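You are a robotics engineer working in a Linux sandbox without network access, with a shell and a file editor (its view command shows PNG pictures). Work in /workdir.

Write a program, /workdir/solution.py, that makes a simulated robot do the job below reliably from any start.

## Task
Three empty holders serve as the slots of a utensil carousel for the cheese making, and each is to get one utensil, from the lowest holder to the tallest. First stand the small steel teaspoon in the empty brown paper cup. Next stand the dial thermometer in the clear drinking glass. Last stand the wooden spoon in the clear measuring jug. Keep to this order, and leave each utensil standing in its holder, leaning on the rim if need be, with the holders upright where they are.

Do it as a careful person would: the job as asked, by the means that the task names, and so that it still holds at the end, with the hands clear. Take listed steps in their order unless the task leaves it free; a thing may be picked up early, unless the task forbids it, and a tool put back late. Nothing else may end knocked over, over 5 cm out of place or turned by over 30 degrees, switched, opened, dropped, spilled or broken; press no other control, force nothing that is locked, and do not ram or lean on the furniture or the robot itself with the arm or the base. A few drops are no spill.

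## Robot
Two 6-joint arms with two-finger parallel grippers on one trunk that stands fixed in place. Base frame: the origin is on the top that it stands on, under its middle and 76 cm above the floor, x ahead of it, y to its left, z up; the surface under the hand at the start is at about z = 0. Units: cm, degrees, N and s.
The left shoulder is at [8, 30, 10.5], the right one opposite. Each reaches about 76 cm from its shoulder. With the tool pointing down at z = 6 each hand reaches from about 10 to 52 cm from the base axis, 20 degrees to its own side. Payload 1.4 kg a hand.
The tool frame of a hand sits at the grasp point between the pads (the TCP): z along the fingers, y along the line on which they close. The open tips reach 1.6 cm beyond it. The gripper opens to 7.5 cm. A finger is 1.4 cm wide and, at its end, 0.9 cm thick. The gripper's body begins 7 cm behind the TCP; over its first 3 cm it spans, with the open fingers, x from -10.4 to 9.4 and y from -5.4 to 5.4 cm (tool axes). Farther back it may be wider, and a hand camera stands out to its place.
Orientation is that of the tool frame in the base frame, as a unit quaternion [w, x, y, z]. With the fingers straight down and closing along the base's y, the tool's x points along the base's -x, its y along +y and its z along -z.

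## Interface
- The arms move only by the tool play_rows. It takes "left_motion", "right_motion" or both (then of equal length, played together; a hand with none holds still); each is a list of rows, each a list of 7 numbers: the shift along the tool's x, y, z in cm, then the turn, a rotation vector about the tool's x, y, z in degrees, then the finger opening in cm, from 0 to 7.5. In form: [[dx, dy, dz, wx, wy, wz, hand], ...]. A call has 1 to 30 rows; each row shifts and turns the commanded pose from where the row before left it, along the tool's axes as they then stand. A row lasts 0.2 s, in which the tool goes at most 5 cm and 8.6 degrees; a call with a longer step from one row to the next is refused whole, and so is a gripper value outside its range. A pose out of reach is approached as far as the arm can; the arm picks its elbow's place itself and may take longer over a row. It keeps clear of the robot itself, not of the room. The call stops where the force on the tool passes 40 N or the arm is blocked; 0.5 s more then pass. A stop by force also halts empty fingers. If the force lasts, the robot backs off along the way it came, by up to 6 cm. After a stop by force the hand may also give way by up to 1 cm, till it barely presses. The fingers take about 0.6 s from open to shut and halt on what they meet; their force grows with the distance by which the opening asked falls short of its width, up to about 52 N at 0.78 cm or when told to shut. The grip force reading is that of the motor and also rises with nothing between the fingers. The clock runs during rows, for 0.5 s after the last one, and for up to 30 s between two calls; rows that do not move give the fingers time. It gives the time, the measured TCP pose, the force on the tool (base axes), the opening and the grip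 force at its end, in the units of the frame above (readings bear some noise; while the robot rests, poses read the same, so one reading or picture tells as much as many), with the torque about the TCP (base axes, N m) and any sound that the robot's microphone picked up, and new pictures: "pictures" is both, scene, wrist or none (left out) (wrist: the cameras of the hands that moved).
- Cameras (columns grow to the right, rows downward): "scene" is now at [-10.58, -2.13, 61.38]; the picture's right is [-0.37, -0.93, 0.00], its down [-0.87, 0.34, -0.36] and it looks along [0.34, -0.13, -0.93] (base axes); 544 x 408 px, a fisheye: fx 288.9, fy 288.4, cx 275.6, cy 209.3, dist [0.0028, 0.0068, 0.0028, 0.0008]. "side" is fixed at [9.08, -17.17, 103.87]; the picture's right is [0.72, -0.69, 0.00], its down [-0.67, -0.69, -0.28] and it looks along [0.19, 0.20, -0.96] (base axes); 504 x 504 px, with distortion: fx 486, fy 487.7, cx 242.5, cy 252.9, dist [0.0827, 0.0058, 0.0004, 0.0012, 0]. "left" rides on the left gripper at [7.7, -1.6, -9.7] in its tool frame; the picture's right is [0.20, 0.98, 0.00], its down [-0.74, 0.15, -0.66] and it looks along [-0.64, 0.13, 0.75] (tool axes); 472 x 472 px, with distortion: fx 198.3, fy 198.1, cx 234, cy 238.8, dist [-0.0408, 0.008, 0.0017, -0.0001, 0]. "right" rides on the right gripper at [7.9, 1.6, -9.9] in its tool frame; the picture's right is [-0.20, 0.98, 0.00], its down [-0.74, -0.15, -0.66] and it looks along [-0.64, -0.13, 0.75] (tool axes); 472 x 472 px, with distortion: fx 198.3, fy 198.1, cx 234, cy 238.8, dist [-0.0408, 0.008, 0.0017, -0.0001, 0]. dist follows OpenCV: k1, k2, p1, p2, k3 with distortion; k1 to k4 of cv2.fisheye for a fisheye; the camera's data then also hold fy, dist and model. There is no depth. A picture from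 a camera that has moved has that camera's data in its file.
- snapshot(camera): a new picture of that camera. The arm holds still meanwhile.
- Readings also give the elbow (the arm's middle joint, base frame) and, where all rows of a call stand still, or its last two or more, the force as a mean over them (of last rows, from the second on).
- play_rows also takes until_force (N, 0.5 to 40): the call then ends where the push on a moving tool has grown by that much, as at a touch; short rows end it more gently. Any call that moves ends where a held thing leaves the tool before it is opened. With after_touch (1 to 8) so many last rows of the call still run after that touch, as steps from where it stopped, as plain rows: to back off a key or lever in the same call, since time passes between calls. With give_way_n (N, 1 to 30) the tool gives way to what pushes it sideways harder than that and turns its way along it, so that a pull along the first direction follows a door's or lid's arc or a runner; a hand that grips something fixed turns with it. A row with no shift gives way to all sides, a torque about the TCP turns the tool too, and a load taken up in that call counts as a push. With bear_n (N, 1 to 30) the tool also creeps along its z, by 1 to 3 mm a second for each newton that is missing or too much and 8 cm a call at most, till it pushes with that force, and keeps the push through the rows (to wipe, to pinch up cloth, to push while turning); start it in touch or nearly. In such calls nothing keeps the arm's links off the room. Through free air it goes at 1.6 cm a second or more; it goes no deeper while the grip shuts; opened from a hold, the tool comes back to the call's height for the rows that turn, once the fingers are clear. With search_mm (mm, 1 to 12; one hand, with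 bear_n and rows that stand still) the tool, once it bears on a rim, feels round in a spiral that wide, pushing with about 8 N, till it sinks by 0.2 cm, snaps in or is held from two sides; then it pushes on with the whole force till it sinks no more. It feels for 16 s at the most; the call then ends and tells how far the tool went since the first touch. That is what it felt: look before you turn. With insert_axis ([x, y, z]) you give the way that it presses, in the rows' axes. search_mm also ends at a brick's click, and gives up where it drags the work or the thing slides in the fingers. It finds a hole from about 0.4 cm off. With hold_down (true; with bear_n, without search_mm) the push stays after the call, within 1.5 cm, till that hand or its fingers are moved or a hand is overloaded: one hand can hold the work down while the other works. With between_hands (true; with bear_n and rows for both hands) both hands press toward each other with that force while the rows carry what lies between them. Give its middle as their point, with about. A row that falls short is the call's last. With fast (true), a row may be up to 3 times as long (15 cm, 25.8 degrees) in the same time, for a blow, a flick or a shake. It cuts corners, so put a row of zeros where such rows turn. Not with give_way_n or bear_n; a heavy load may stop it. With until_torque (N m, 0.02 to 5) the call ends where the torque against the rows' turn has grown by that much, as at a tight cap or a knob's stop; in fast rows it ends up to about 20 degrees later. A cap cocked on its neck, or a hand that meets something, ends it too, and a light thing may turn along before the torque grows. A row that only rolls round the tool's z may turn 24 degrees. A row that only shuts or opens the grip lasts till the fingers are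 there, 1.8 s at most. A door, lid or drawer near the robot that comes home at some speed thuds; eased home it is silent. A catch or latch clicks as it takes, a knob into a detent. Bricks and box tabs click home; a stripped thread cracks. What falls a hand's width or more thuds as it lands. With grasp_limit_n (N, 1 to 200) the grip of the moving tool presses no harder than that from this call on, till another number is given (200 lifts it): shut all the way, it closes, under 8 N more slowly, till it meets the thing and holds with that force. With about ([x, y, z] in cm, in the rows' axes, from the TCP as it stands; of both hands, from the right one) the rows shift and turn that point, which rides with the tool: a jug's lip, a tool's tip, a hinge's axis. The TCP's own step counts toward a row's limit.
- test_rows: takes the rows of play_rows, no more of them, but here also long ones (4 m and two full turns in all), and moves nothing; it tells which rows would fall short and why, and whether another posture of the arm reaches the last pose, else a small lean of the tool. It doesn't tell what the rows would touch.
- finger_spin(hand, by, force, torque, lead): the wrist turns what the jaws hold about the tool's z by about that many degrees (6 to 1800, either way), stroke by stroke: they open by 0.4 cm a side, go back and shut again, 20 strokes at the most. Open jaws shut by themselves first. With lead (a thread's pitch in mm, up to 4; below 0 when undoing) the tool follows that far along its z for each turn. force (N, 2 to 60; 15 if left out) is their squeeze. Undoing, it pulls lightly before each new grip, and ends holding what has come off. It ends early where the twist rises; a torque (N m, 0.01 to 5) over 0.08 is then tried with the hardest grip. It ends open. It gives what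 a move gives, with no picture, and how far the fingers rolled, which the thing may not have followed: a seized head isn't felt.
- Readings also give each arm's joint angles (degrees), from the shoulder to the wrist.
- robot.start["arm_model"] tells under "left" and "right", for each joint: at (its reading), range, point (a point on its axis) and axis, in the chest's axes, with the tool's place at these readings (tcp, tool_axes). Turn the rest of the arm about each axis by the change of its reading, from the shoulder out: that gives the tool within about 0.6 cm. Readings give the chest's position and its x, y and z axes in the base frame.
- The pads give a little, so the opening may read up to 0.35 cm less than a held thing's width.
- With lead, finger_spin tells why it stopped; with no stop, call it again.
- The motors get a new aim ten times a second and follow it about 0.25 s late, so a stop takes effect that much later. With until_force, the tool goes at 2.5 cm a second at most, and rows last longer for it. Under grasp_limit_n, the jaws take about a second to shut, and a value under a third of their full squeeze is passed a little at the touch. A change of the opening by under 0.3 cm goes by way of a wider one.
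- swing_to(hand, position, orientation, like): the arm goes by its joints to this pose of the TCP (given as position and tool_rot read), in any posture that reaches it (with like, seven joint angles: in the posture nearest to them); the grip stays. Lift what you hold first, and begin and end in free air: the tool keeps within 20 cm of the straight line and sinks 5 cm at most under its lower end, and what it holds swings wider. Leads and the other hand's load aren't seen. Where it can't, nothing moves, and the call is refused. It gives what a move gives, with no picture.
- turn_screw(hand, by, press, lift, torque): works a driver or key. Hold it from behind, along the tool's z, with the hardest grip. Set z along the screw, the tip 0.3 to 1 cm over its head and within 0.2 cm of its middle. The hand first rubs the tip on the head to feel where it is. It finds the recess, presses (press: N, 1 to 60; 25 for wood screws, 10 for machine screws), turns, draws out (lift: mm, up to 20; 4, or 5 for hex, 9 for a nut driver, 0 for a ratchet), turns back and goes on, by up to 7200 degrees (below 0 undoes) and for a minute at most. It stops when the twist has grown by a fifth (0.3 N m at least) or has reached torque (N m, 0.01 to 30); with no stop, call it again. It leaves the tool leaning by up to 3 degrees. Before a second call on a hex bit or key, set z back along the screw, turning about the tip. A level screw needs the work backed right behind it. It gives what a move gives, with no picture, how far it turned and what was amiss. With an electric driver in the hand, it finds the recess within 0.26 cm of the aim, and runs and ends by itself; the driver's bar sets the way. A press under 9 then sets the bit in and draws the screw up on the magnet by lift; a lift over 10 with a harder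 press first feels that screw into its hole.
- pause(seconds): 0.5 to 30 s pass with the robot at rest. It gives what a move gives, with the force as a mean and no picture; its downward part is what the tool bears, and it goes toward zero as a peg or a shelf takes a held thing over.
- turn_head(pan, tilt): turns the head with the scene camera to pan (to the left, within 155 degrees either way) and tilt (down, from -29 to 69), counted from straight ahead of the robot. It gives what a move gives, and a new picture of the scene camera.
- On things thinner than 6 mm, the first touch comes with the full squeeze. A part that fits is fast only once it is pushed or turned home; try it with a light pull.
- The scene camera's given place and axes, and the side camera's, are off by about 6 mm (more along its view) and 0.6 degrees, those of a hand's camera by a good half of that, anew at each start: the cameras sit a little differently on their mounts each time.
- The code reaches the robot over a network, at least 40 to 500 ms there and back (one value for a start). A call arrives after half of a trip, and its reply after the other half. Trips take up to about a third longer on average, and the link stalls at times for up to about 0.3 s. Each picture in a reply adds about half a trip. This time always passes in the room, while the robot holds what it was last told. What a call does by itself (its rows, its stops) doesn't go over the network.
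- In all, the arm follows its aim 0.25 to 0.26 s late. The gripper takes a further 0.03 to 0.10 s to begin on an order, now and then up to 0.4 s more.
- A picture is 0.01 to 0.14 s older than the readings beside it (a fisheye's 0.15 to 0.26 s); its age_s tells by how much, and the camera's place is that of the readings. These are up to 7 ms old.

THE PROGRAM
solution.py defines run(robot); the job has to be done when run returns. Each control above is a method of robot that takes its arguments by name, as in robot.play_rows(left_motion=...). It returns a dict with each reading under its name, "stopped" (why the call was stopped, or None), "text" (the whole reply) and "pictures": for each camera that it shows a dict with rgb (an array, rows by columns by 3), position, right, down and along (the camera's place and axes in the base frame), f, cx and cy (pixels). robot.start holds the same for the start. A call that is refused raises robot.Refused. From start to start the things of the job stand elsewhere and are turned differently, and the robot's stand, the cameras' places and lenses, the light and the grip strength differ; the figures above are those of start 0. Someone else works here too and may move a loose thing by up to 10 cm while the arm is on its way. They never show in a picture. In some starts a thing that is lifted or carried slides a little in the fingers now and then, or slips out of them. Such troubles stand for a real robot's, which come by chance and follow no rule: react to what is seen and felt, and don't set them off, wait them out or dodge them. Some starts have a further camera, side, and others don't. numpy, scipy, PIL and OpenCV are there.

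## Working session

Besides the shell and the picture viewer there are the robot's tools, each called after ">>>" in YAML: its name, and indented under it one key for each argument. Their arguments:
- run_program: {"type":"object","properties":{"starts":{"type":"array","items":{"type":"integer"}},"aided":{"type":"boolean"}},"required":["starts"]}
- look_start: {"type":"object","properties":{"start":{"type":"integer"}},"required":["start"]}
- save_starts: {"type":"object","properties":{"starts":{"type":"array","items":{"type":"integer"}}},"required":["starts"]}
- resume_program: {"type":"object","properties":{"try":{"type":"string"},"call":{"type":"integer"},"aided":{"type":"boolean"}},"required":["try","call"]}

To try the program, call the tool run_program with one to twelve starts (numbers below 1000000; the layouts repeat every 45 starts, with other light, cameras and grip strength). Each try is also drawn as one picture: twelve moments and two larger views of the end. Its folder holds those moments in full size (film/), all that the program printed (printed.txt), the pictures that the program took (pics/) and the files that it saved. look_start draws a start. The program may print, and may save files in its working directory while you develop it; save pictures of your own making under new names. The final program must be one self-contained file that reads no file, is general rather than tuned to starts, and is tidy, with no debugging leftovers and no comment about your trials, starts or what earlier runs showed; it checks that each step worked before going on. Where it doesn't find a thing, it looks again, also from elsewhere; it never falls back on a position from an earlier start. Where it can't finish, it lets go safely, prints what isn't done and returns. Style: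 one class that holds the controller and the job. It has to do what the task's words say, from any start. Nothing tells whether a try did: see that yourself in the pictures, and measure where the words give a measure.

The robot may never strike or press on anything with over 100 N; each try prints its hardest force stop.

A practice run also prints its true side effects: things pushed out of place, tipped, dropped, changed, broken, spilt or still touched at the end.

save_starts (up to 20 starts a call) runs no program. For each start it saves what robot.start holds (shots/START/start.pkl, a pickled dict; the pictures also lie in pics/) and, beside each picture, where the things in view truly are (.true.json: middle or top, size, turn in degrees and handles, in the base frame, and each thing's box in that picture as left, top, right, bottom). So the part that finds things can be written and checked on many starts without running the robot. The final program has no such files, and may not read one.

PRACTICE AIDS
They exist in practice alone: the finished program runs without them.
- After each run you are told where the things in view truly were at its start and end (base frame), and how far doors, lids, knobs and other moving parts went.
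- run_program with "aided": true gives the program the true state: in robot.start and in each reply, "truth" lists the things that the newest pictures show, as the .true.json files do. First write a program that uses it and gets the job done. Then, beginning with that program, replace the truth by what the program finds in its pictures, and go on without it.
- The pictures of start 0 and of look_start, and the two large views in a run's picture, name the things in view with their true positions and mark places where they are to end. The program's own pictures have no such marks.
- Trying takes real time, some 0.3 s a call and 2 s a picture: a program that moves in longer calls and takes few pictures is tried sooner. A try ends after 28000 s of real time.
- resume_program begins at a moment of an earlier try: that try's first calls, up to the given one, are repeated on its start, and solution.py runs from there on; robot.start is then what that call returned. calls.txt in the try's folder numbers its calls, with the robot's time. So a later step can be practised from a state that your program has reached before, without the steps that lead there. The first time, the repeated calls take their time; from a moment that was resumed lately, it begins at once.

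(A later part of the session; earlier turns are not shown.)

```bash
cd /workdir/dev; cat p_job.py
```

```text
PARK = np.array([4.0, -42, 100, 18, 0, 0])
HEAD_TILT = 55
PICK_TILTS = {1: (20, 10, 0, -12, -24), -1: (30, 20, 10, 0, -12)}
LIFTS = (17.0, 9.5, 4.0)
CRUISE_FLOOR = 13.0
RIM_CLEARANCE = 4.0
ROLLS = (0, -20, 20, -45, 45, -70, 70, -100, 100)
REGRIP_COST = 3.0
FOUND = 0.68
ALARM = 0.45
ATTEMPTS = 20


class UtensilJob:
    """Finds the things, plans and moves both arms, and checks each step."""

    def __init__(self, robot):
        self.robot = robot
        self.now = robot.start
        self.random = np.random.default_rng(0)
        self.opening = {hand: 7.5 for hand in HANDS}
        self.stand = ball_points(*stand_balls())
        self.mount = np.zeros(6)
        self.pan = 0.0
        self.view = None
        self.where = {}
        self.standing = {}
        self.clutter = np.full((1, 1, 1), 20.0)
        self.held = None
        self.misses, self.blocked = [], []
        self.alarm, self.calm = 0.0, ALARM

    # Readings

    def joints(self, hand):
        reading = np.array(self.now[hand + "_joint angles"])[[0, 1, 3, 4, 5, 6]]
        return (reading - [0, 0, 0, 0, 90, 0]) * SENSE[hand]

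    def pose(self, hand):
        w, x, y, z = self.now[hand + "_tool_rot"]
        return np.array(self.now[hand + "_position"], float), Rotation.from_quat([x, y, z, w]).as_matrix()

    def carried(self, hand):
        """The balls of a hand, and of what it holds, in the tool's frame."""
        load = self.held[1:] if self.held and self.held[0] == hand else ()
        return carried_balls(hand, self.now[hand + "_grip_width"], *load)

    def holds(self, hand, name):
        thinnest, thickest = UTENSILS[name]["held"]
        return thinnest < self.now[hand + "_grip_width"] < thickest

    # The room

    def surface(self, name):
        """Points on a thing where it was last seen."""
        if name in HOLDERS:
            return cone_points(self.where[name], HOLDERS[name])
        if name not in self.standing:
            return utensil_points(name, *lying(name, self.where[name]))
        end, axes = self.standing[name]
        return utensil_points(name, self.where[STEPS[name]] + end, axes)

    def things(self, without=None):
        """Points on the robot's stand and on the things of the job."""
        return np.vstack([self.stand] + [self.surface(name) for name in [*self.where, *self.standing] if name != without])

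    def obstacles(self, hand, without=None):
        """A search tree over points on everything known that this hand has to keep clear of."""
        other = HANDS[1 - HANDS.index(hand)]
        arm = ball_points(*arm_balls(other, self.joints(other), self.carried(other)))
        return cKDTree(np.vstack([self.things(without), arm]))

    def clutter_gaps(self, centres, radii):
        return map_coordinates(self.clutter, np.moveaxis(centres - CLUTTER_CORNER, -1, 0), order=1, mode="nearest") - radii

    # Choice of grips and poses

    def rate(self, hand, poses, carried, tree, wanted, grounded=0):
        """The cost of each candidate, given as a list of (positions, axes) that it has to pass."""
        solved = [inverse(hand, *pose) for pose in poses]
        spare = np.min([margin for _, margin in solved], 0)
        cost = np.where(spare > 2, (np.maximum(11 - spare, 0) / 5) ** 2, np.inf)
        crowding = np.zeros((2, len(cost)))
        wanted = np.r_[wanted, np.full(LINK_BALLS, 3.0)]
        for q, _ in solved:
            live = np.isfinite(cost)
            centres, radii = arm_balls(hand, q[live], carried)
            gaps = free_space(centres, radii, tree, grounded)
            cost[live] += np.where(gaps.min(-1) > 0.2, 0, np.inf)
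            lacks = [(wanted - gaps).max(-1), (wanted - self.clutter_gaps(centres, radii))[:, :-SELF_LINKS].max(-1)]
            crowding[:, live] = np.maximum(crowding[:, live], lacks)
        return cost + crowding[0] ** 2 + 0.4 * crowding[1] ** 2

    def rate_picks(self, hand, name, grip, places, tree):
        position, tool = tool_pose(*lying(name, places), grip)
        carried = hand_balls(hand, UTENSILS[name]["opening"])
        wanted = np.where(np.arange(len(carried)) < TIP_BALLS, 1.8, 3.0)
        poses = [(position, tool)] + [raised(hand, position, tool, lift) for lift in LIFTS[::-1]]
        return self.rate(hand, poses, carried, tree, wanted, TIP_BALLS + 4)

    def rate_leanings(self, name, azimuth):
        """The cost of a utensil coming to rest in the way of the others and of their holders."""
        end, axes = leaning(STEPS[name], azimuth)
        tops = self.where[STEPS[name]] + end - UTENSILS[name]["length"] * axes[..., 0]

        def crowding(points, wanted, dimensions):
            return np.maximum(wanted - cKDTree(points[:, :dimensions]).query(tops[:, :dimensions])[0], 0) ** 2

        cost = np.zeros(len(tops))
        for other in set(STEPS) - {name}:
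            if other in self.standing:
                cost += crowding(self.surface(other), 7, 3) / 4
            elif tops[0, 2] > CRUISE_FLOOR:
                cost += crowding(self.where[STEPS[other]][None], 16, 2) / 10
                cost += crowding(self.surface(other), 12, 2) / 25 if other in self.where else 0
        return cost

    def rate_sight(self, hand, name, end, axes, grip):
        """The cost of the head seeing a held utensil, the plane in which it pivots, or its holder badly."""
        eye, (position, tool) = self.view["position"], tool_pose(end, axes, grip)
        arm = arm_balls(hand, inverse(hand, position, tool)[0], hand_balls(hand, 1.5))
        shaft = end[:, None] - np.array([-1.5, 0, 1.5, 3, 5])[:, None] * axes[:, None, :, 0]
        wall = cone_points(self.where[STEPS[name]], HOLDERS[STEPS[name]], 6.0)
        edge_on = np.maximum(1 - np.abs((tool[..., 1] * unit(end - eye)).sum(-1)) / 0.6, 0)
        overhang = min(abs(grip[0][0] + UTENSILS[name]["balance"]) / 3, 1)
        return 6 * hidden_share(eye, shaft, *arm) + 2.5 * hidden_share(eye, wall, *arm) + (1 + 2 * overhang) * edge_on

    def best_insertion(self, hand, name, grip, tree):
        """The cost of the best way into a utensil's holder, the axes of the utensil, and its working end above and inside."""
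        utensil, holder, centre = UTENSILS[name], HOLDERS[STEPS[name]], self.where[STEPS[name]]
        azimuths = np.arange(0, 360, 12.0)
        azimuth, lean, roll = np.reshape(np.meshgrid(azimuths, utensil["leans"], ROLLS, indexing="ij"), (3, -1))
        run = np.tan(np.radians(lean))[:, None]
        axes = utensil_frame(unit(run * heading(azimuth) - UP), roll)
        depth = holder["height"] - holder["floor"] - utensil["drop"]
        foothold = (depth * run - holder["rim"] + utensil["slack"]) * heading(azimuth)
        inside = centre + foothold + (holder["height"] - depth) * UP
        above = centre + foothold / 2 + (holder["height"] + RIM_CLEARANCE) * UP
        poses = [tool_pose(end, axes, grip) for end in (inside, (inside + above) / 2, above)]
        carried = carried_balls(hand, 1.5, name, grip)
        wanted = np.where(np.arange(len(carried)) < len(hand_balls(hand, 0)), 3.0, 0.8)
        cost = self.rate(hand, poses, carried, tree, wanted) + (roll / 70) ** 2
        cost += np.repeat(self.rate_leanings(name, azimuths), len(cost) // len(azimuths))
        for tool in self.blocked:
            cost += 2.0 * ((poses[0][1] * tool).sum((1, 2)) > 2.8)
        live = np.isfinite(cost)
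        cost[live] += self.rate_sight(hand, name, above[live], axes[live], grip)
        best = np.argmin(cost)
        return cost[best], axes[best], above[best], inside[best]

    def free_places(self, name):
        """Places on the table with room for a utensil, and the cost of having little of it."""
        places = np.mgrid[12:45:4, -60:61:5, 0:360:30].reshape(3, -1).T.astype(float)
        end, axes = lying(name, places)
        balls = utensil_balls(name, 2.0)
        centres = end[:, None] + balls[:, :3] @ np.swapaxes(axes, 1, 2)
        gaps = cKDTree(self.things(name)).query(centres)[0] - balls[:, 3]
        room = np.minimum(gaps, self.clutter_gaps(centres, balls[:, 3])).min(1)
        return places[room > 2.0], 0.2 * np.maximum(6 - room[room > 2.0], 0)

    def choose(self, name):
        """The hand and grip for a utensil, and a place to lay it down first where no grip leads into the holder."""
        trees = {hand: self.obstacles(hand, name) for hand in HANDS}
        options = [(hand, grip_of(distance, tilt, side), cost + (min(tilt, 0) / 20) ** 2)
                   for hand in HANDS for distance, cost in UTENSILS[name]["grips"] for side in (1, -1) for tilt in PICK_TILTS[side]]
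        here = self.where[name][None]
        pick = np.array([self.rate_picks(hand, name, grip, here, trees[hand])[0] for hand, grip, _ in options])
        for missed_hand, missed in self.misses:
            pick += [(hand == missed_hand) * (1 + 2 * (np.trace(grip[1].T @ missed[1]) > 2.9)) + (abs(grip[0][0] - missed[0][0]) < 1.2)
                     for hand, grip, _ in options]
        setting = np.array([cost + self.best_insertion(hand, name, grip, trees[hand])[0] for hand, grip, cost in options])
        best = np.argmin(pick + setting)
        cost, choice = pick[best] + setting[best], (*options[best][:2], None)
        if cost > setting.min() + pick.min() + REGRIP_COST:
            places, tightness = self.free_places(name)
            useful = (setting < setting.min() + 1.5) | (pick < pick.min() + 1.5)
            there = np.array([self.rate_picks(hand, name, grip, places, trees[hand]) if use else np.full(len(places), np.inf)
                              for (hand, grip, _), use in zip(options, useful)])
            first = (pick + [0.3 * cost for _, _, cost in options])[:, None] + there
            total = first.min(0) + (there + setting[:, None]).min(0) + tightness + REGRIP_COST
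            total += 0.01 * np.linalg.norm(places[:, :2] - here[:, :2], axis=1)
            best = np.argmin(total)
            if total[best] < cost:
                cost, choice = total[best], (*options[np.argmin(first[:, best])][:2], places[best])
        self.note("choose", cost=cost, pick=pick.min(), setting=setting.min(), direct=(pick + setting).min())
        if not np.isfinite(cost):
            raise RuntimeError(f"no hand can bring the {name} into the {STEPS[name]}")
        return choice

    # Paths

    def route(self, hand, goal, climb):
        """A joint path to a goal whose free space grows by climb for each cm from either end; None if there is none."""
        carried, tree = self.carried(hand), self.obstacles(hand)
        ends = np.array([self.joints(hand), goal])

        def room(q):
            centres, radii = arm_balls(hand, q, carried)
            outer = np.arange(len(radii)) < len(radii) - SELF_LINKS
            loose = np.where(outer, [self.clutter_gaps(centres, radii), centres[..., 2] - radii - CRUISE_FLOOR], 9)
            return centres, np.concatenate([[free_space(centres, radii, tree)], loose if climb > 0 else loose[:0]])

        def line(a, b):
            return np.linspace(a, b, int(np.abs(b - a).max() / 2) + 2)

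        def clear(a, b):
            q = line(a, b)
            centres, gaps = room(q)
            gone = np.linalg.norm(centres[:, None] - end_centres, axis=-1)
            needed = np.minimum((np.minimum(end_gaps, 3)[:, None] - 0.3 + climb * gone).min(2), 4.0)
            wrist = forward(hand, q)[0][3] - FOOT[hand]
            return (gaps >= needed).all() and ((wrist * heading(q[:, 0])).sum(1) > NEAREST_WRIST).all()

        end_centres, end_gaps = room(ends)
        if clear(*ends):
            return line(*ends)
        low = np.maximum(ends.min(0) - [25, 45, 35, 45, 35, 45], LIMITS[:, 0] + 3)
        high = np.minimum(ends.max(0) + [25, 25, 35, 35, 35, 45], LIMITS[:, 1] - 3)
        branches = [[[ends[0]]], [[ends[1]]]]
        for attempt in range(1500):
            mine, theirs = branches[attempt % 2], branches[1 - attempt % 2]
            aim = self.random.uniform(low, high)
            near = min(mine, key=lambda path: np.linalg.norm(path[-1] - aim))
            step = near[-1] + (aim - near[-1]) * min(1, self.random.uniform(8, 50) / np.linalg.norm(aim - near[-1]))
            if clear(near[-1], step):
                mine.append(near + [step])
                meet = min(theirs, key=lambda path: np.linalg.norm(path[-1] - step))
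                if clear(step, meet[-1]):
                    path = (mine[-1] + meet[::-1])[::-1 if attempt % 2 else 1]
                    break
        else:
            return None
        path = np.vstack([line(a, b)[:-1] for a, b in zip(path, path[1:])] + [ends[1:]])
        for _ in range(60):
            i, j = np.sort(self.random.integers(len(path), size=2))
            if j - i > 3 and clear(path[i], path[j]):
                path = np.vstack([path[:i], line(path[i], path[j]), path[j + 1:]])
        return path

    # Motion

    def rows_along(self, hand, positions, tools, stride):
        """Rows that lead from the present pose through closely spaced poses, easing in and out."""
        here, axes = self.pose(hand)
        positions, tools = np.vstack([here, positions]), Rotation.from_matrix(np.vstack([axes[None], tools]))
        steps = np.maximum(np.linalg.norm(np.diff(positions, axis=0), axis=1),
                           np.degrees((tools[:-1].inv() * tools[1:]).magnitude()) / 1.72)
        along = np.r_[0, np.cumsum(steps + 1e-6)]
        count = int(np.ceil(along[-1] / stride)) + 1
        pace = np.minimum(np.minimum(np.arange(count), np.arange(count)[::-1]) + 1, 2)
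        marks = np.minimum(np.r_[0, np.cumsum(pace)] / pace.sum() * along[-1], along[-1])
        positions = np.stack([np.interp(marks, along, column) for column in positions.T], 1)
        tools = Slerp(along, tools)(marks)
        shifts = tools[:-1].inv().apply(np.diff(positions, axis=0))
        turns = (tools[:-1].inv() * tools[1:]).as_rotvec(degrees=True)
        return np.c_[shifts, turns, np.full(count, self.opening[hand])]

    def play(self, hand, rows, **options):
        """Play rows; tells whether they ran to their end."""
        for first in range(0, len(rows), 30):
            self.now = self.robot.play_rows(**{hand + "_motion": np.asarray(rows[first:first + 30]).tolist()}, **options)
            if self.held and not self.holds(*self.held[:2]):
                self.held = None
                return False
            if self.now["stopped"]:
                return False
        return True

    def slide(self, hand, position, tool, stride=2.0, **options):
        """Move the tool in a straight line; tells whether it got there."""
        ran = self.play(hand, self.rows_along(hand, position[None], tool[None], stride), **options)
        return ran and np.linalg.norm(self.pose(hand)[0] - position) < 1.5

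    def travel(self, hand, goal):
        """Move the arm to a posture along a planned path."""
        for climb in (0.2, 0.05, 0.0):
            path = self.route(hand, goal, climb)
            if path is not None:
                centres, _, tools = forward(hand, path[1:])
< truncated lines 282-291 >
        return position[2] > LIFTS[0] or self.slide(hand, *raised(hand, position, tool, LIFTS[0] + 1.5 - position[2]))

    def park(self, hand, swing=0):
        """Fold an arm up and out of the head's view."""
        goal = (PARK + [swing, 0, 0, 0, 0, 0]) * [-SENSE[hand][0], 1, 1, 1, 1, 1]
        for _ in range(3):
            if np.abs(self.joints(hand) - goal).max() < 8 or self.travel(hand, goal):
                return
        raise RuntimeError(f"the {hand} arm is held up")

    def touch_down(self, hand, position, tool):
        """Lower the fingertips until they meet the table; tells whether that happened at the expected height."""
        if not self.slide(hand, position + 1.0 * UP, tool, 1.5):
            return False
        self.slide(hand, position - 1.5 * UP, tool, 0.3, until_force=7)
        return self.pose(hand)[0][2] < position[2] + 1.2

    # Looking

    def view_of(self, picture):
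        balls = [stand_balls()]
        balls += [arm_balls(hand, self.joints(hand), hand_balls(hand, self.now[hand + "_grip_width"])) for hand in HANDS]
        return study(picture, *(np.concatenate(part) for part in zip(*balls)))

    def look(self, hand="left", pictures="scene"):
        """Take new pictures with the robot at rest; gives the head's view."""
        self.set_fingers(hand, self.opening[hand], pictures=pictures)
        return self.view_of(remounted(self.now["pictures"]["scene"], self.mount))

    def past_load(self, view):
        """A view without the utensil that is being held."""
        if self.held is None:
            return view
        hand, name, grip = self.held
        return without_utensil(view, name, *held_pose(*self.pose(hand), grip))

    def wrist_view(self, hand):
        """The hand's last picture, at about the scale at which the head sees the table."""
        picture = self.now["pictures"][hand]
        position, tool = self.pose(hand)
        balls = hand_balls(hand, self.now[hand + "_grip_width"])[:-len(CAMERA)]
        picture = shrunk(picture, min(1.0, 5.5 * picture["position"][2] / picture["f"]))
        return study(picture, position + balls[:, :3] @ tool.T, balls[:, 3])

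    def turn_head(self, pan):
        self.now = self.robot.turn_head(pan=float(pan), tilt=HEAD_TILT)

    def other_views(self):
        """Views from elsewhere, for things that the head's usual view doesn't show."""
        for pan in (30, -20):
            self.turn_head(self.pan + pan)
            yield self.look()
        self.turn_head(self.pan)
        for swing in (30, -25):
            for hand in HANDS:
                self.park(hand, swing)
            yield self.look()
        if "side" in self.robot.start["pictures"]:
            yield self.view_of(self.robot.snapshot(camera="side")["pictures"]["side"])

    def find(self, view, name):
        """Where a view shows a holder, or a utensil lying on the table, or None."""
        if name in UTENSILS:
            for other, (end, axes) in self.standing.items():
                view = without_utensil(view, other, self.where[STEPS[other]] + end, axes)
        score, place = refine(view, name, self.where[name]) if name in self.where else (0, None)
        if score < FOUND + 0.1:
            score, place = locate(view, name)
        self.note("find", name=name, score=score, place=place)
        return place if score > FOUND else None

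    def seek(self, names):
        """Note where these things are, looking from elsewhere for those that neither show nor stand in a holder."""
        places = {name: self.find(self.past_load(self.view), name) for name in names}
        missing = [name for name in names if places[name] is None and name not in self.standing]
        if missing:
            for view in self.other_views():
                places.update({name: self.find(self.past_load(view), name) for name in missing if places[name] is None})
                if all(places[name] is not None for name in missing):
                    break
            self.turn_head(self.pan)
            self.view = self.clear_view()
        for name, place in places.items():
            if place is not None:
                self.where[name] = place
                self.standing.pop(name, None)
            elif name in HOLDERS:
                raise RuntimeError(f"the {name} is nowhere to be seen")
            else:
                self.where.pop(name, None)

    def clear_view(self):
        for hand in HANDS:
            self.park(hand)
        return self.look()

    def check_standing(self, name, before, old_centre):
        """Note whether, and how, a utensil that has left the hand shows in its holder, which was empty before."""
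        centre, rim = self.where[STEPS[name]], HOLDERS[STEPS[name]]["height"] * UP
        shift = project(self.view, centre + rim) - project(self.view, old_centre + rim)
        pose, evidence = seen_leaning(changes(before, self.view, shift), name, centre, self.random)
        self.note("standing", name=name, evidence=evidence, end=centre + pose[0], axis=pose[1][:, 0])
        self.standing.pop(name, None)
        if evidence > 0.08 * UTENSILS[name]["length"]:
            self.standing[name] = pose

    def survey(self, taken=None):
        """Park the arms and find the holders, the utensils, and what else is in the way; taken has left the table."""
        before, old = self.view, dict(self.where)
        self.view = self.clear_view()
        self.seek(HOLDERS)
        if taken and not self.held:
            self.check_standing(taken, before, old[STEPS[taken]])
        self.seek([name for name in UTENSILS if not (self.held and name == taken)])
        if all(np.linalg.norm((self.where.get(name, np.inf) - place)[:2]) < 1.5 for name, place in old.items()):
            self.calm = self.alarm + 0.1 if self.alarm > self.calm else self.calm
        self.alarm = 0.0
        known = [self.surface(name) for name in [*self.where, *self.standing]]
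        handles = possible_handles(self.view, self.where["measuring jug"])
        self.clutter = clutter_distances(self.past_load(self.view), known, handles)

    def disturbed(self, view, names):
        """Whether one of these things seems to have been moved since the last survey."""
        view = self.past_load(view)
        views = cut_down(self.view, view["shown"]), cut_down(view, self.view["shown"])
        shifts = [shift_of(*views, name, self.where[name]) for name in names]
        self.note("shifts", names=names, shifts=shifts)
        self.alarm = max(shifts)
        return self.alarm > self.calm

    def line_up(self, hand, name, place, grip):
        """A lying utensil's place as the hand's camera has it, shifted only across its length; None if it is gone."""
        score, seen = match_utensil(self.wrist_view(hand), name, around(place, 3.0), place[2] + np.arange(-10, 10.1), 0.15, 0.0)
        reach = UTENSILS[name]["length"] / 2 + grip[0][0]
        spot, across = place + reach * heading(place[2]), heading(seen[2] + 90)
        spot += across * ((seen - spot) @ across)
        self.note("line_up", score=score, seen=seen, place=place)
        return np.r_[(spot - reach * heading(seen[2]))[:2], seen[2]] if score > 0.3 else None

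    # Steps

    def come_down(self, hand, name, place, grip):
        """Approach a place on the table in legs, looking before each; gives the place to touch down at, or None."""
        empty = self.held is None
        for lift in LIFTS:
            pose = raised(hand, *tool_pose(*lying(name, place), grip), lift)
            if not (self.travel(hand, inverse(hand, *pose)[0]) if lift == LIFTS[0] else self.slide(hand, *pose)):
                return None
            if self.disturbed(self.look(hand, "both"), [*HOLDERS, name] if empty else [*HOLDERS]):
                return None
            if empty and lift != LIFTS[0]:
                place = self.line_up(hand, name, place, grip)
                if place is None:
                    return None
        return place

    def pick_up(self, hand, name, grip):
        """Take a lying utensil and lift it; tells whether the fingers got hold of it."""
        self.opening[hand] = UTENSILS[name]["opening"]
        place, taken = self.come_down(hand, name, self.where[name], grip), False
        if place is not None:
            position, tool = tool_pose(*lying(name, place), grip)
            self.slide(hand, *raised(hand, position, tool, LIFTS[-1]))
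            if self.touch_down(hand, position, tool) and not self.disturbed(self.look(hand), [name]):
                self.play(hand, [[*(-0.25 * UP @ tool), 0, 0, 0, self.opening[hand]]])
                self.set_fingers(hand, 0.0)
                self.note("gripped", name=name, hand=hand, target=position)
                taken = self.holds(hand, name)
                if taken:
                    self.view = without_utensil(self.view, name, *lying(name, self.where.pop(name)))
                    self.held = hand, name, grip
                    self.slide(hand, *raised(hand, position, tool, LIFTS[-1]), 1.5)
                else:
                    self.set_fingers(hand, UTENSILS[name]["opening"])
        if not taken and self.alarm <= self.calm:
            self.misses.append((hand, grip))
        self.rise(hand)
        return taken

    def lay_down(self, place=None):
        """Lay the held utensil at a place on the table, or else at one of the easiest."""
        hand, name, grip = self.held
        if place is None:
            places, tightness = self.free_places(name)
            cost = tightness + self.rate_picks(hand, name, grip, places, self.obstacles(hand)) + self.random.random(len(places))
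            if not np.isfinite(cost).any():
                raise RuntimeError(f"there is no place to lay the {name} down")
            place = places[np.argmin(cost)]
        if self.come_down(hand, name, place, grip) is not None:
            self.touch_down(hand, *tool_pose(*lying(name, place), grip))
            self.held = None
            self.set_fingers(hand, UTENSILS[name]["opening"])
        self.rise(hand)

    def aim(self):
        """Bring the held utensil over its holder, allowing for how the head sees it hang.

        Gives its axes and its working end above and inside the holder, or None if that has to be begun anew.
        """
        hand, name, grip = self.held
        way = None
        for _ in range(6):
            if way is None:
                cost, *way = self.best_insertion(hand, name, grip, self.obstacles(hand))
                self.note("insertion", cost=cost, way=way)
                if not np.isfinite(cost):
                    break
                if not self.travel(hand, inverse(hand, *tool_pose(way[1], way[0], grip))[0]):
                    return None
            view = self.look(hand)
            if not self.held:
                return None
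            slip, evidence = seen_slip(changes(self.view, view), name, *self.pose(hand), grip, self.random)
            self.note("slip", slip=slip, evidence=evidence)
            self.held = hand, name, slipped(grip, slip)
            if self.disturbed(view, [*HOLDERS]):
                self.held = hand, name, grip
                return None
            grip = self.held[2]
            position, tool = tool_pose(way[1], way[0], grip)
            miss = np.linalg.norm(held_pose(*self.pose(hand), grip)[0] - way[1])
            if abs(slip[3]) > 8 or miss > 3.5 or inverse(hand, *tool_pose(way[2], way[0], grip))[1] < 1:
                way = None
            elif not self.slide(hand, position, tool, 1.0):
                self.blocked.append(tool)
                return None
            elif miss < 1.3:
                return way
        self.lay_down()

    def set_in(self):
        """Stand the held utensil in its holder, unless something turns out to be amiss."""
        way = self.aim()
        if way is None:
            return
        (hand, name, grip), (axes, above, inside) = self.held, way
        position, tool = tool_pose(inside, axes, grip)
        if self.slide(hand, position + 2.0 * UP, tool, 1.2):
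            self.slide(hand, position, tool, 0.5, until_force=8)
            self.note("inside", name=name, hand=hand, target=position, end=inside, axes=axes)
            if not self.disturbed(self.look(hand), [STEPS[name]]):
                self.held = None
        if self.held:
            self.blocked.append(tool)
            self.slide(hand, *tool_pose(above, axes, grip))
            return
        self.set_fingers(hand, 1.8)
        self.set_fingers(hand, 4.5)
        position, tool = self.pose(hand)
        self.slide(hand, position - 4 * tool[:, 2] + 1.0 * UP, tool)
        self.standing[name] = leaning(STEPS[name], np.degrees(np.arctan2(axes[1, 0], axes[0, 0])))

    def begin(self):
        """Clear the view, learn how the head's camera sits, and turn it to the middle of the holders."""
        for hand in HANDS:
            self.rise(hand)
            self.park(hand)
        self.turn_head(0)
        self.look()
        self.mount = mount_error(self.now["pictures"]["scene"])
        self.survey()
        self.pan = 0.8 * np.degrees(np.arctan2(self.where["drinking glass"][1], 55))
        self.turn_head(self.pan)

    def work(self):
        """Go through the steps in their order; each try at one ends with a survey that tells how things stand."""
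        self.begin()
        self.survey()
        for _ in range(ATTEMPTS):
            name = next((name for name in STEPS if name not in self.standing), None)
            if name is None:
                return
            taken, place = self.held is not None, None
            if not taken:
                if name not in self.where:
                    raise RuntimeError(f"the {name} is nowhere to be seen")
                hand, grip, place = self.choose(name)
                taken = self.pick_up(hand, name, grip)
            if self.held and place is not None:
                self.lay_down(place)
            elif self.held:
                self.set_in()
            self.survey(name if taken else None)
            if name in self.standing:
                self.misses, self.blocked, self.calm = [], [], ALARM
        raise RuntimeError("too many attempts have failed")

    def let_go(self):
        """Lay down what is held, and take the hands away."""
        for _ in range(3):
            if self.held:
                self.calm = np.inf
                self.lay_down()
        for hand in HANDS:
            self.rise(hand)
            self.park(hand)

    def note(self, tag, **values):
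        pass

    def run(self):
        for stage in (self.work, self.let_go):
            try:
                stage()
            except (RuntimeError, self.robot.Refused) as reason:
                print(f"Stopped: {reason}.")
        for name, holder in STEPS.items():
            if name not in self.standing:
                print(f"Not done: the {name} does not stand in the {holder}.")


def run(robot):
    UtensilJob(robot).run()
```

```bash
cd /workdir/dev; sed -n 278,296p p_job.py; cat p_looks.py | cut -c1-220; cat p_see.py p_find.py
```

```text
        for climb in (0.2, 0.05, 0.0):
            path = self.route(hand, goal, climb)
            if path is not None:
                centres, _, tools = forward(hand, path[1:])
                return self.play(hand, self.rows_along(hand, centres[-1], tools, 3.0 if self.held else 4.0))
        raise RuntimeError(f"the {hand} arm has no clear way")

    def set_fingers(self, hand, opening, **options):
        self.opening[hand] = opening
        return self.play(hand, [[0, 0, 0, 0, 0, 0, opening]], **options)

    def rise(self, hand):
        """Lift a hand straight up, above the holders."""
        position, tool = self.pose(hand)
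        return position[2] > LIFTS[0] or self.slide(hand, *raised(hand, position, tool, LIFTS[0] + 1.5 - position[2]))

    def park(self, hand, swing=0):
        """Fold an arm up and out of the head's view."""
        goal = (PARK + [swing, 0, 0, 0, 0, 0]) * [-SENSE[hand][0], 1, 1, 1, 1, 1]
# For the working end and the top end of a lying utensil: the height at which its outline is seen, and the weights
# of an edge there, a cooler inside, a yellower inside, a lighter inside and foreign tones around. A good match gives 1.
UTENSIL_LOOKS = {
    "teaspoon": [(1.2, 0.30, 0.14, -0.27, -0.10, -5.3), (0.8, 0.22, 0.16, -0.21, -0.46, -1.5)],
    "dial thermometer": [(0.7, 0.22, 0.60, -0.69, -0.34, -1.8), (1.15, 0.05, 0.25, -0.46, 0.0, -1.5)],
    "wooden spoon": [(1.0, 0.26, -0.25, 1.35, 0.5, -2.2), (0.6, 0.36, 0.0, 1.2, 0.25, -6.4)],
}
# For a holder: the weights of an edge and of a cooler inside at the far rim, the near rim, the sides and the foot,
# then those of the misfit of its tones in the mouth and on the wall.
HOLDER_LOOKS = {
    "paper cup": (0.16, -0.03, 0.24, -0.23, 0.12, 0.0, 0.16, -0.05, -0.45, -0.22),
    "drinking glass": (0.42, -0.05, 0.22, 0.26, 0.11, 0.16, 0.16, 0.25, -0.98, -1.19),
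    "measuring jug": (0.16, 0.12, 0.15, -0.16, 0.17, 0.31, 0.13, 0.1, -0.51, -0.63),
}

WORK_AREA = ((0, 64), (-62, 78))
CLUTTER_AREA, CLUTTER_HEIGHT = ((0, 80), (-80, 95)), 21
CLUTTER_CORNER = np.array([CLUTTER_AREA[0][0], CLUTTER_AREA[1][0], 0.5])
MOUNT_SPREAD = np.array([0.3, 0.3, 0.5, 0.35, 0.35, 0.35])
SOFTNESS = 0.7


def project(picture, points):
    """Pixel coordinates of points in the base frame."""
    axes = np.float32([picture["right"], picture["down"], picture["along"]])
    local = (np.float32(points) - np.float32(picture["position"])) @ axes.T
    off_axis = np.hypot(local[..., 0], local[..., 1]) + 1e-6
    angle = np.arctan2(off_axis, local[..., 2])
    k = [float(value) for value in picture.get("dist", [0] * 5)]
    if picture.get("model") != "fisheye":
        angle, k = np.tan(np.minimum(angle, 1.2)), [k[0], k[1], k[4], 0.0]
    square = angle * angle
    scale = angle * (1 + square * (k[0] + square * (k[1] + square * (k[2] + square * k[3])))) / off_axis
    focus = np.float32([picture["f"], picture.get("fy", picture["f"])])
    return local[..., :2] * scale[..., None] * focus + np.float32([picture["cx"] - 0.5, picture["cy"] - 0.5])


def sample(image, pixels):
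    """An image's values at rows of pixel coordinates; zero outside of it."""
    return cv2.remap(image, np.ascontiguousarray(pixels), None, cv2.INTER_LINEAR)


def table_grid(window, step, height):
    """Points at one height over a window ((x from, x to), (y from, y to)), as rows and columns."""
    xs, ys = (np.arange(low, high, step) for low, high in window)
    return np.stack(np.broadcast_arrays(xs[:, None], ys, height), -1)


def around(place, reach):
    return [(value - reach, value + reach) for value in place[:2]]


def shrunk(picture, factor):
    lens = {key: factor * picture.get(key, picture["f"]) for key in ("f", "fy", "cx", "cy")}
    return dict(picture, rgb=cv2.resize(picture["rgb"], None, fx=factor, fy=factor, interpolation=cv2.INTER_AREA), **lens)


def blur(image, sigma):
    return cv2.GaussianBlur(image, (0, 0), sigma)


def slope(image):
    """An image's gradient as complex numbers."""
    return (cv2.Sobel(image, -1, 1, 0) + 1j * cv2.Sobel(image, -1, 0, 1)) / 8


def clear_of(picture, centres, radii):
    """The pixels of a picture that these balls leave uncovered."""
    shown = np.ones(picture["rgb"].shape[:2], np.uint8)
    ahead = (centres - picture["position"]) @ picture["along"] > radii
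    for pixels in project(picture, ball_points(centres[ahead], 1.08 * radii[ahead])).reshape(-1, 26, 2):
        cv2.fillConvexPoly(shown, cv2.convexHull(np.int32(np.round(pixels))), 0)
    return shown


def study(picture, centres, radii):
    """A picture together with the cues for finding things; the balls of the robot hide parts of it."""
    shown = cv2.erode(np.uint8(blur(picture["rgb"], 2).max(2) > 5), np.ones((7, 7))) * clear_of(picture, centres, radii)
    logs = np.log(blur(np.float32(picture["rgb"]), SOFTNESS) + 8)
    warmth = logs[..., 0] - logs[..., 2]
    top = project(picture, table_grid(WORK_AREA, 1.0, 0.0))
    usual = np.percentile(sample(warmth, top)[sample(shown, top) > 0], 65)
    bare = np.float32(np.abs(warmth / usual - 1) < 0.3) * shown

    def over_table(image, reach):
        return image - (blur(image * bare, reach) + 1e-3 * np.median(image[bare > 0])) / (blur(bare, reach) + 1e-3)

    light, yellow = logs.mean(2), logs[..., 1] - (logs[..., 0] + logs[..., 2]) / 2
    tones = np.dstack([-over_table(warmth, 16) / usual, np.clip(10 * over_table(yellow, 10), -0.6, 0.6),
                       np.clip(over_table(light, 6), -0.5, 0.5)])
    shade, tint = slope(light) * SOFTNESS / 0.02, slope(warmth) * SOFTNESS / 0.014
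    edge = (shade ** 2 + tint ** 2) / (blur(np.abs(shade) ** 2 + np.abs(tint) ** 2, 2.5 * SOFTNESS) + 1)
    tint = tint / np.sqrt(blur(np.abs(tint) ** 2, 2.5 * SOFTNESS) + 1)
    lines = np.dstack([edge.real, edge.imag, tint.real, tint.imag])
    return dict(picture, shown=np.float32(shown), logs=logs,
                lines=np.float32(lines * shown[..., None]), tones=np.float32(tones * shown[..., None]))


def line_cues(view, starts, ends):
    """For short steps of an outline: how clearly an edge runs there, and how much cooler its left side is."""
    starts, ends = project(view, starts), project(view, ends)
    x, y = np.moveaxis(unit(ends - starts + 1e-6), -1, 0)
    cues = sample(view["lines"], (starts + ends) / 2)
    return (y * y - x * x) * cues[..., 0] - 2 * x * y * cues[..., 1], x * cues[..., 3] - y * cues[..., 2]


def cut_down(view, shown):
    """A view with only these pixels left in it."""
    return dict(view, shown=view["shown"] * shown, lines=view["lines"] * shown[..., None], tones=view["tones"] * shown[..., None])


def without_utensil(view, name, end, axes):
    balls = utensil_balls(name, 0.8)
    return cut_down(view, clear_of(view, end + balls[:, :3] @ axes.T, balls[:, 3] + 0.7))


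def changes(before, after, shift=(0.0, 0.0)):
    """A view of what is new, from 0 to 1, apart from soft shadows and from things that moved by a shift in pixels."""
    shown = before["shown"] * after["shown"]
    moved = cv2.warpAffine(before["logs"], np.c_[np.eye(2), shift], shown.shape[::-1])
    amounts = []
    for change in (after["logs"] - before["logs"], after["logs"] - moved):
        shadows = cv2.medianBlur(np.uint8(np.clip(128.5 + 100 * change * shown[..., None], 0, 255)), 35) / np.float32(100) - 1.28
        amounts.append(np.sqrt(((change - shadows) ** 2).mean(2)))
    return dict(after, shown=cv2.erode(shown, np.ones((3, 3))), new=np.minimum(np.min(amounts, 0) / 0.12, 1))


def utensil_pattern(name):
    """Samples of a lying utensil as complex numbers round its middle, for its working end and its top end.

    Each part has points on the outline, the outline's direction there, points inside and points around.
    """
    spec = UTENSILS[name]
    along, half = np.transpose(spec["outline"])
    side = spec["length"] / 2 - along + 1j * half
    corners = np.r_[side, side[::-1].conj(), side[0]]
    run = np.r_[0, np.cumsum(np.abs(np.diff(corners)))]
    loop = np.interp(np.linspace(0, run[-1], 81), run, corners)
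    outline, steps = (loop[1:] + loop[:-1]) / 2, np.diff(loop)
    balls = utensil_balls(name, spec["length"] / 16)
    inside = spec["length"] / 2 + balls[:, 0] + 1j * balls[:, 1]
    ends = np.outer((-1, 1), spec["length"] / 2 + np.array([1.2, 1.6, 2.0])).ravel()
    beside = np.r_[(outline - 1.4j * steps / np.abs(steps))[::2], ends]
    split = spec["length"] / 2 - spec["neck"]
    return [(outline[keep(outline.real, split)], np.degrees(np.angle(steps))[keep(outline.real, split)],
             inside[keep(inside.real, split)], beside[keep(beside.real, split)]) for keep in (np.greater, np.less)]


def match_utensil(view, name, window, yaws, step, surround=1.0):
    """The score and the place (x, y, yaw) of the best match for a lying utensil within a window."""
    rim = int((UTENSILS[name]["length"] / 2 + 2.5) / step) + 1
    parts = []
    for (height, *weights), pattern in zip(UTENSIL_LOOKS[name], utensil_pattern(name)):
        grid = table_grid(np.add(window, [-rim * step, rim * step]), step, height)
        edge, cooler = np.moveaxis([line_cues(view, grid - d, grid + d) for d in 0.1 * heading(np.arange(12) * 15)], 1, 0)
        cool, yellow, light = np.moveaxis(sample(view["tones"], project(view, grid)), -1, 0)
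        parts.append((np.concatenate([weights[0] * edge + side * weights[1] * cooler for side in (1, -1)]),
                      weights[2] * yellow + weights[3] * light, weights[4] * np.clip(np.abs(cool) - 0.05, 0, 0.5), *pattern))
    grid = grid[rim:-rim, rim:-rim]

    def mean(points, layers):
        total = np.zeros(grid.shape[:2], np.float32)
        for cell, layer in zip(np.round(points / step) + rim * (1 + 1j), layers):
            total += layer[int(cell.real):, int(cell.imag):][:len(total), :total.shape[1]]
        return total / len(points)

    matches = []
    for yaw in yaws:
        spin = np.exp(1j * np.radians(yaw))
        total = sum(mean(outline * spin, (lines[k] for k in np.int32(np.round((angles + yaw) / 15)) % 24))
                    + mean(inside * spin, repeat(inner)) + surround * mean(beside * spin, repeat(outer))
                    for lines, inner, outer, outline, angles, inside, beside in parts)
        matches.append((total.max(), *grid.reshape(-1, 3)[np.argmax(total), :2], yaw))
    score, *place = max(matches)
    return score, np.array(place)
```

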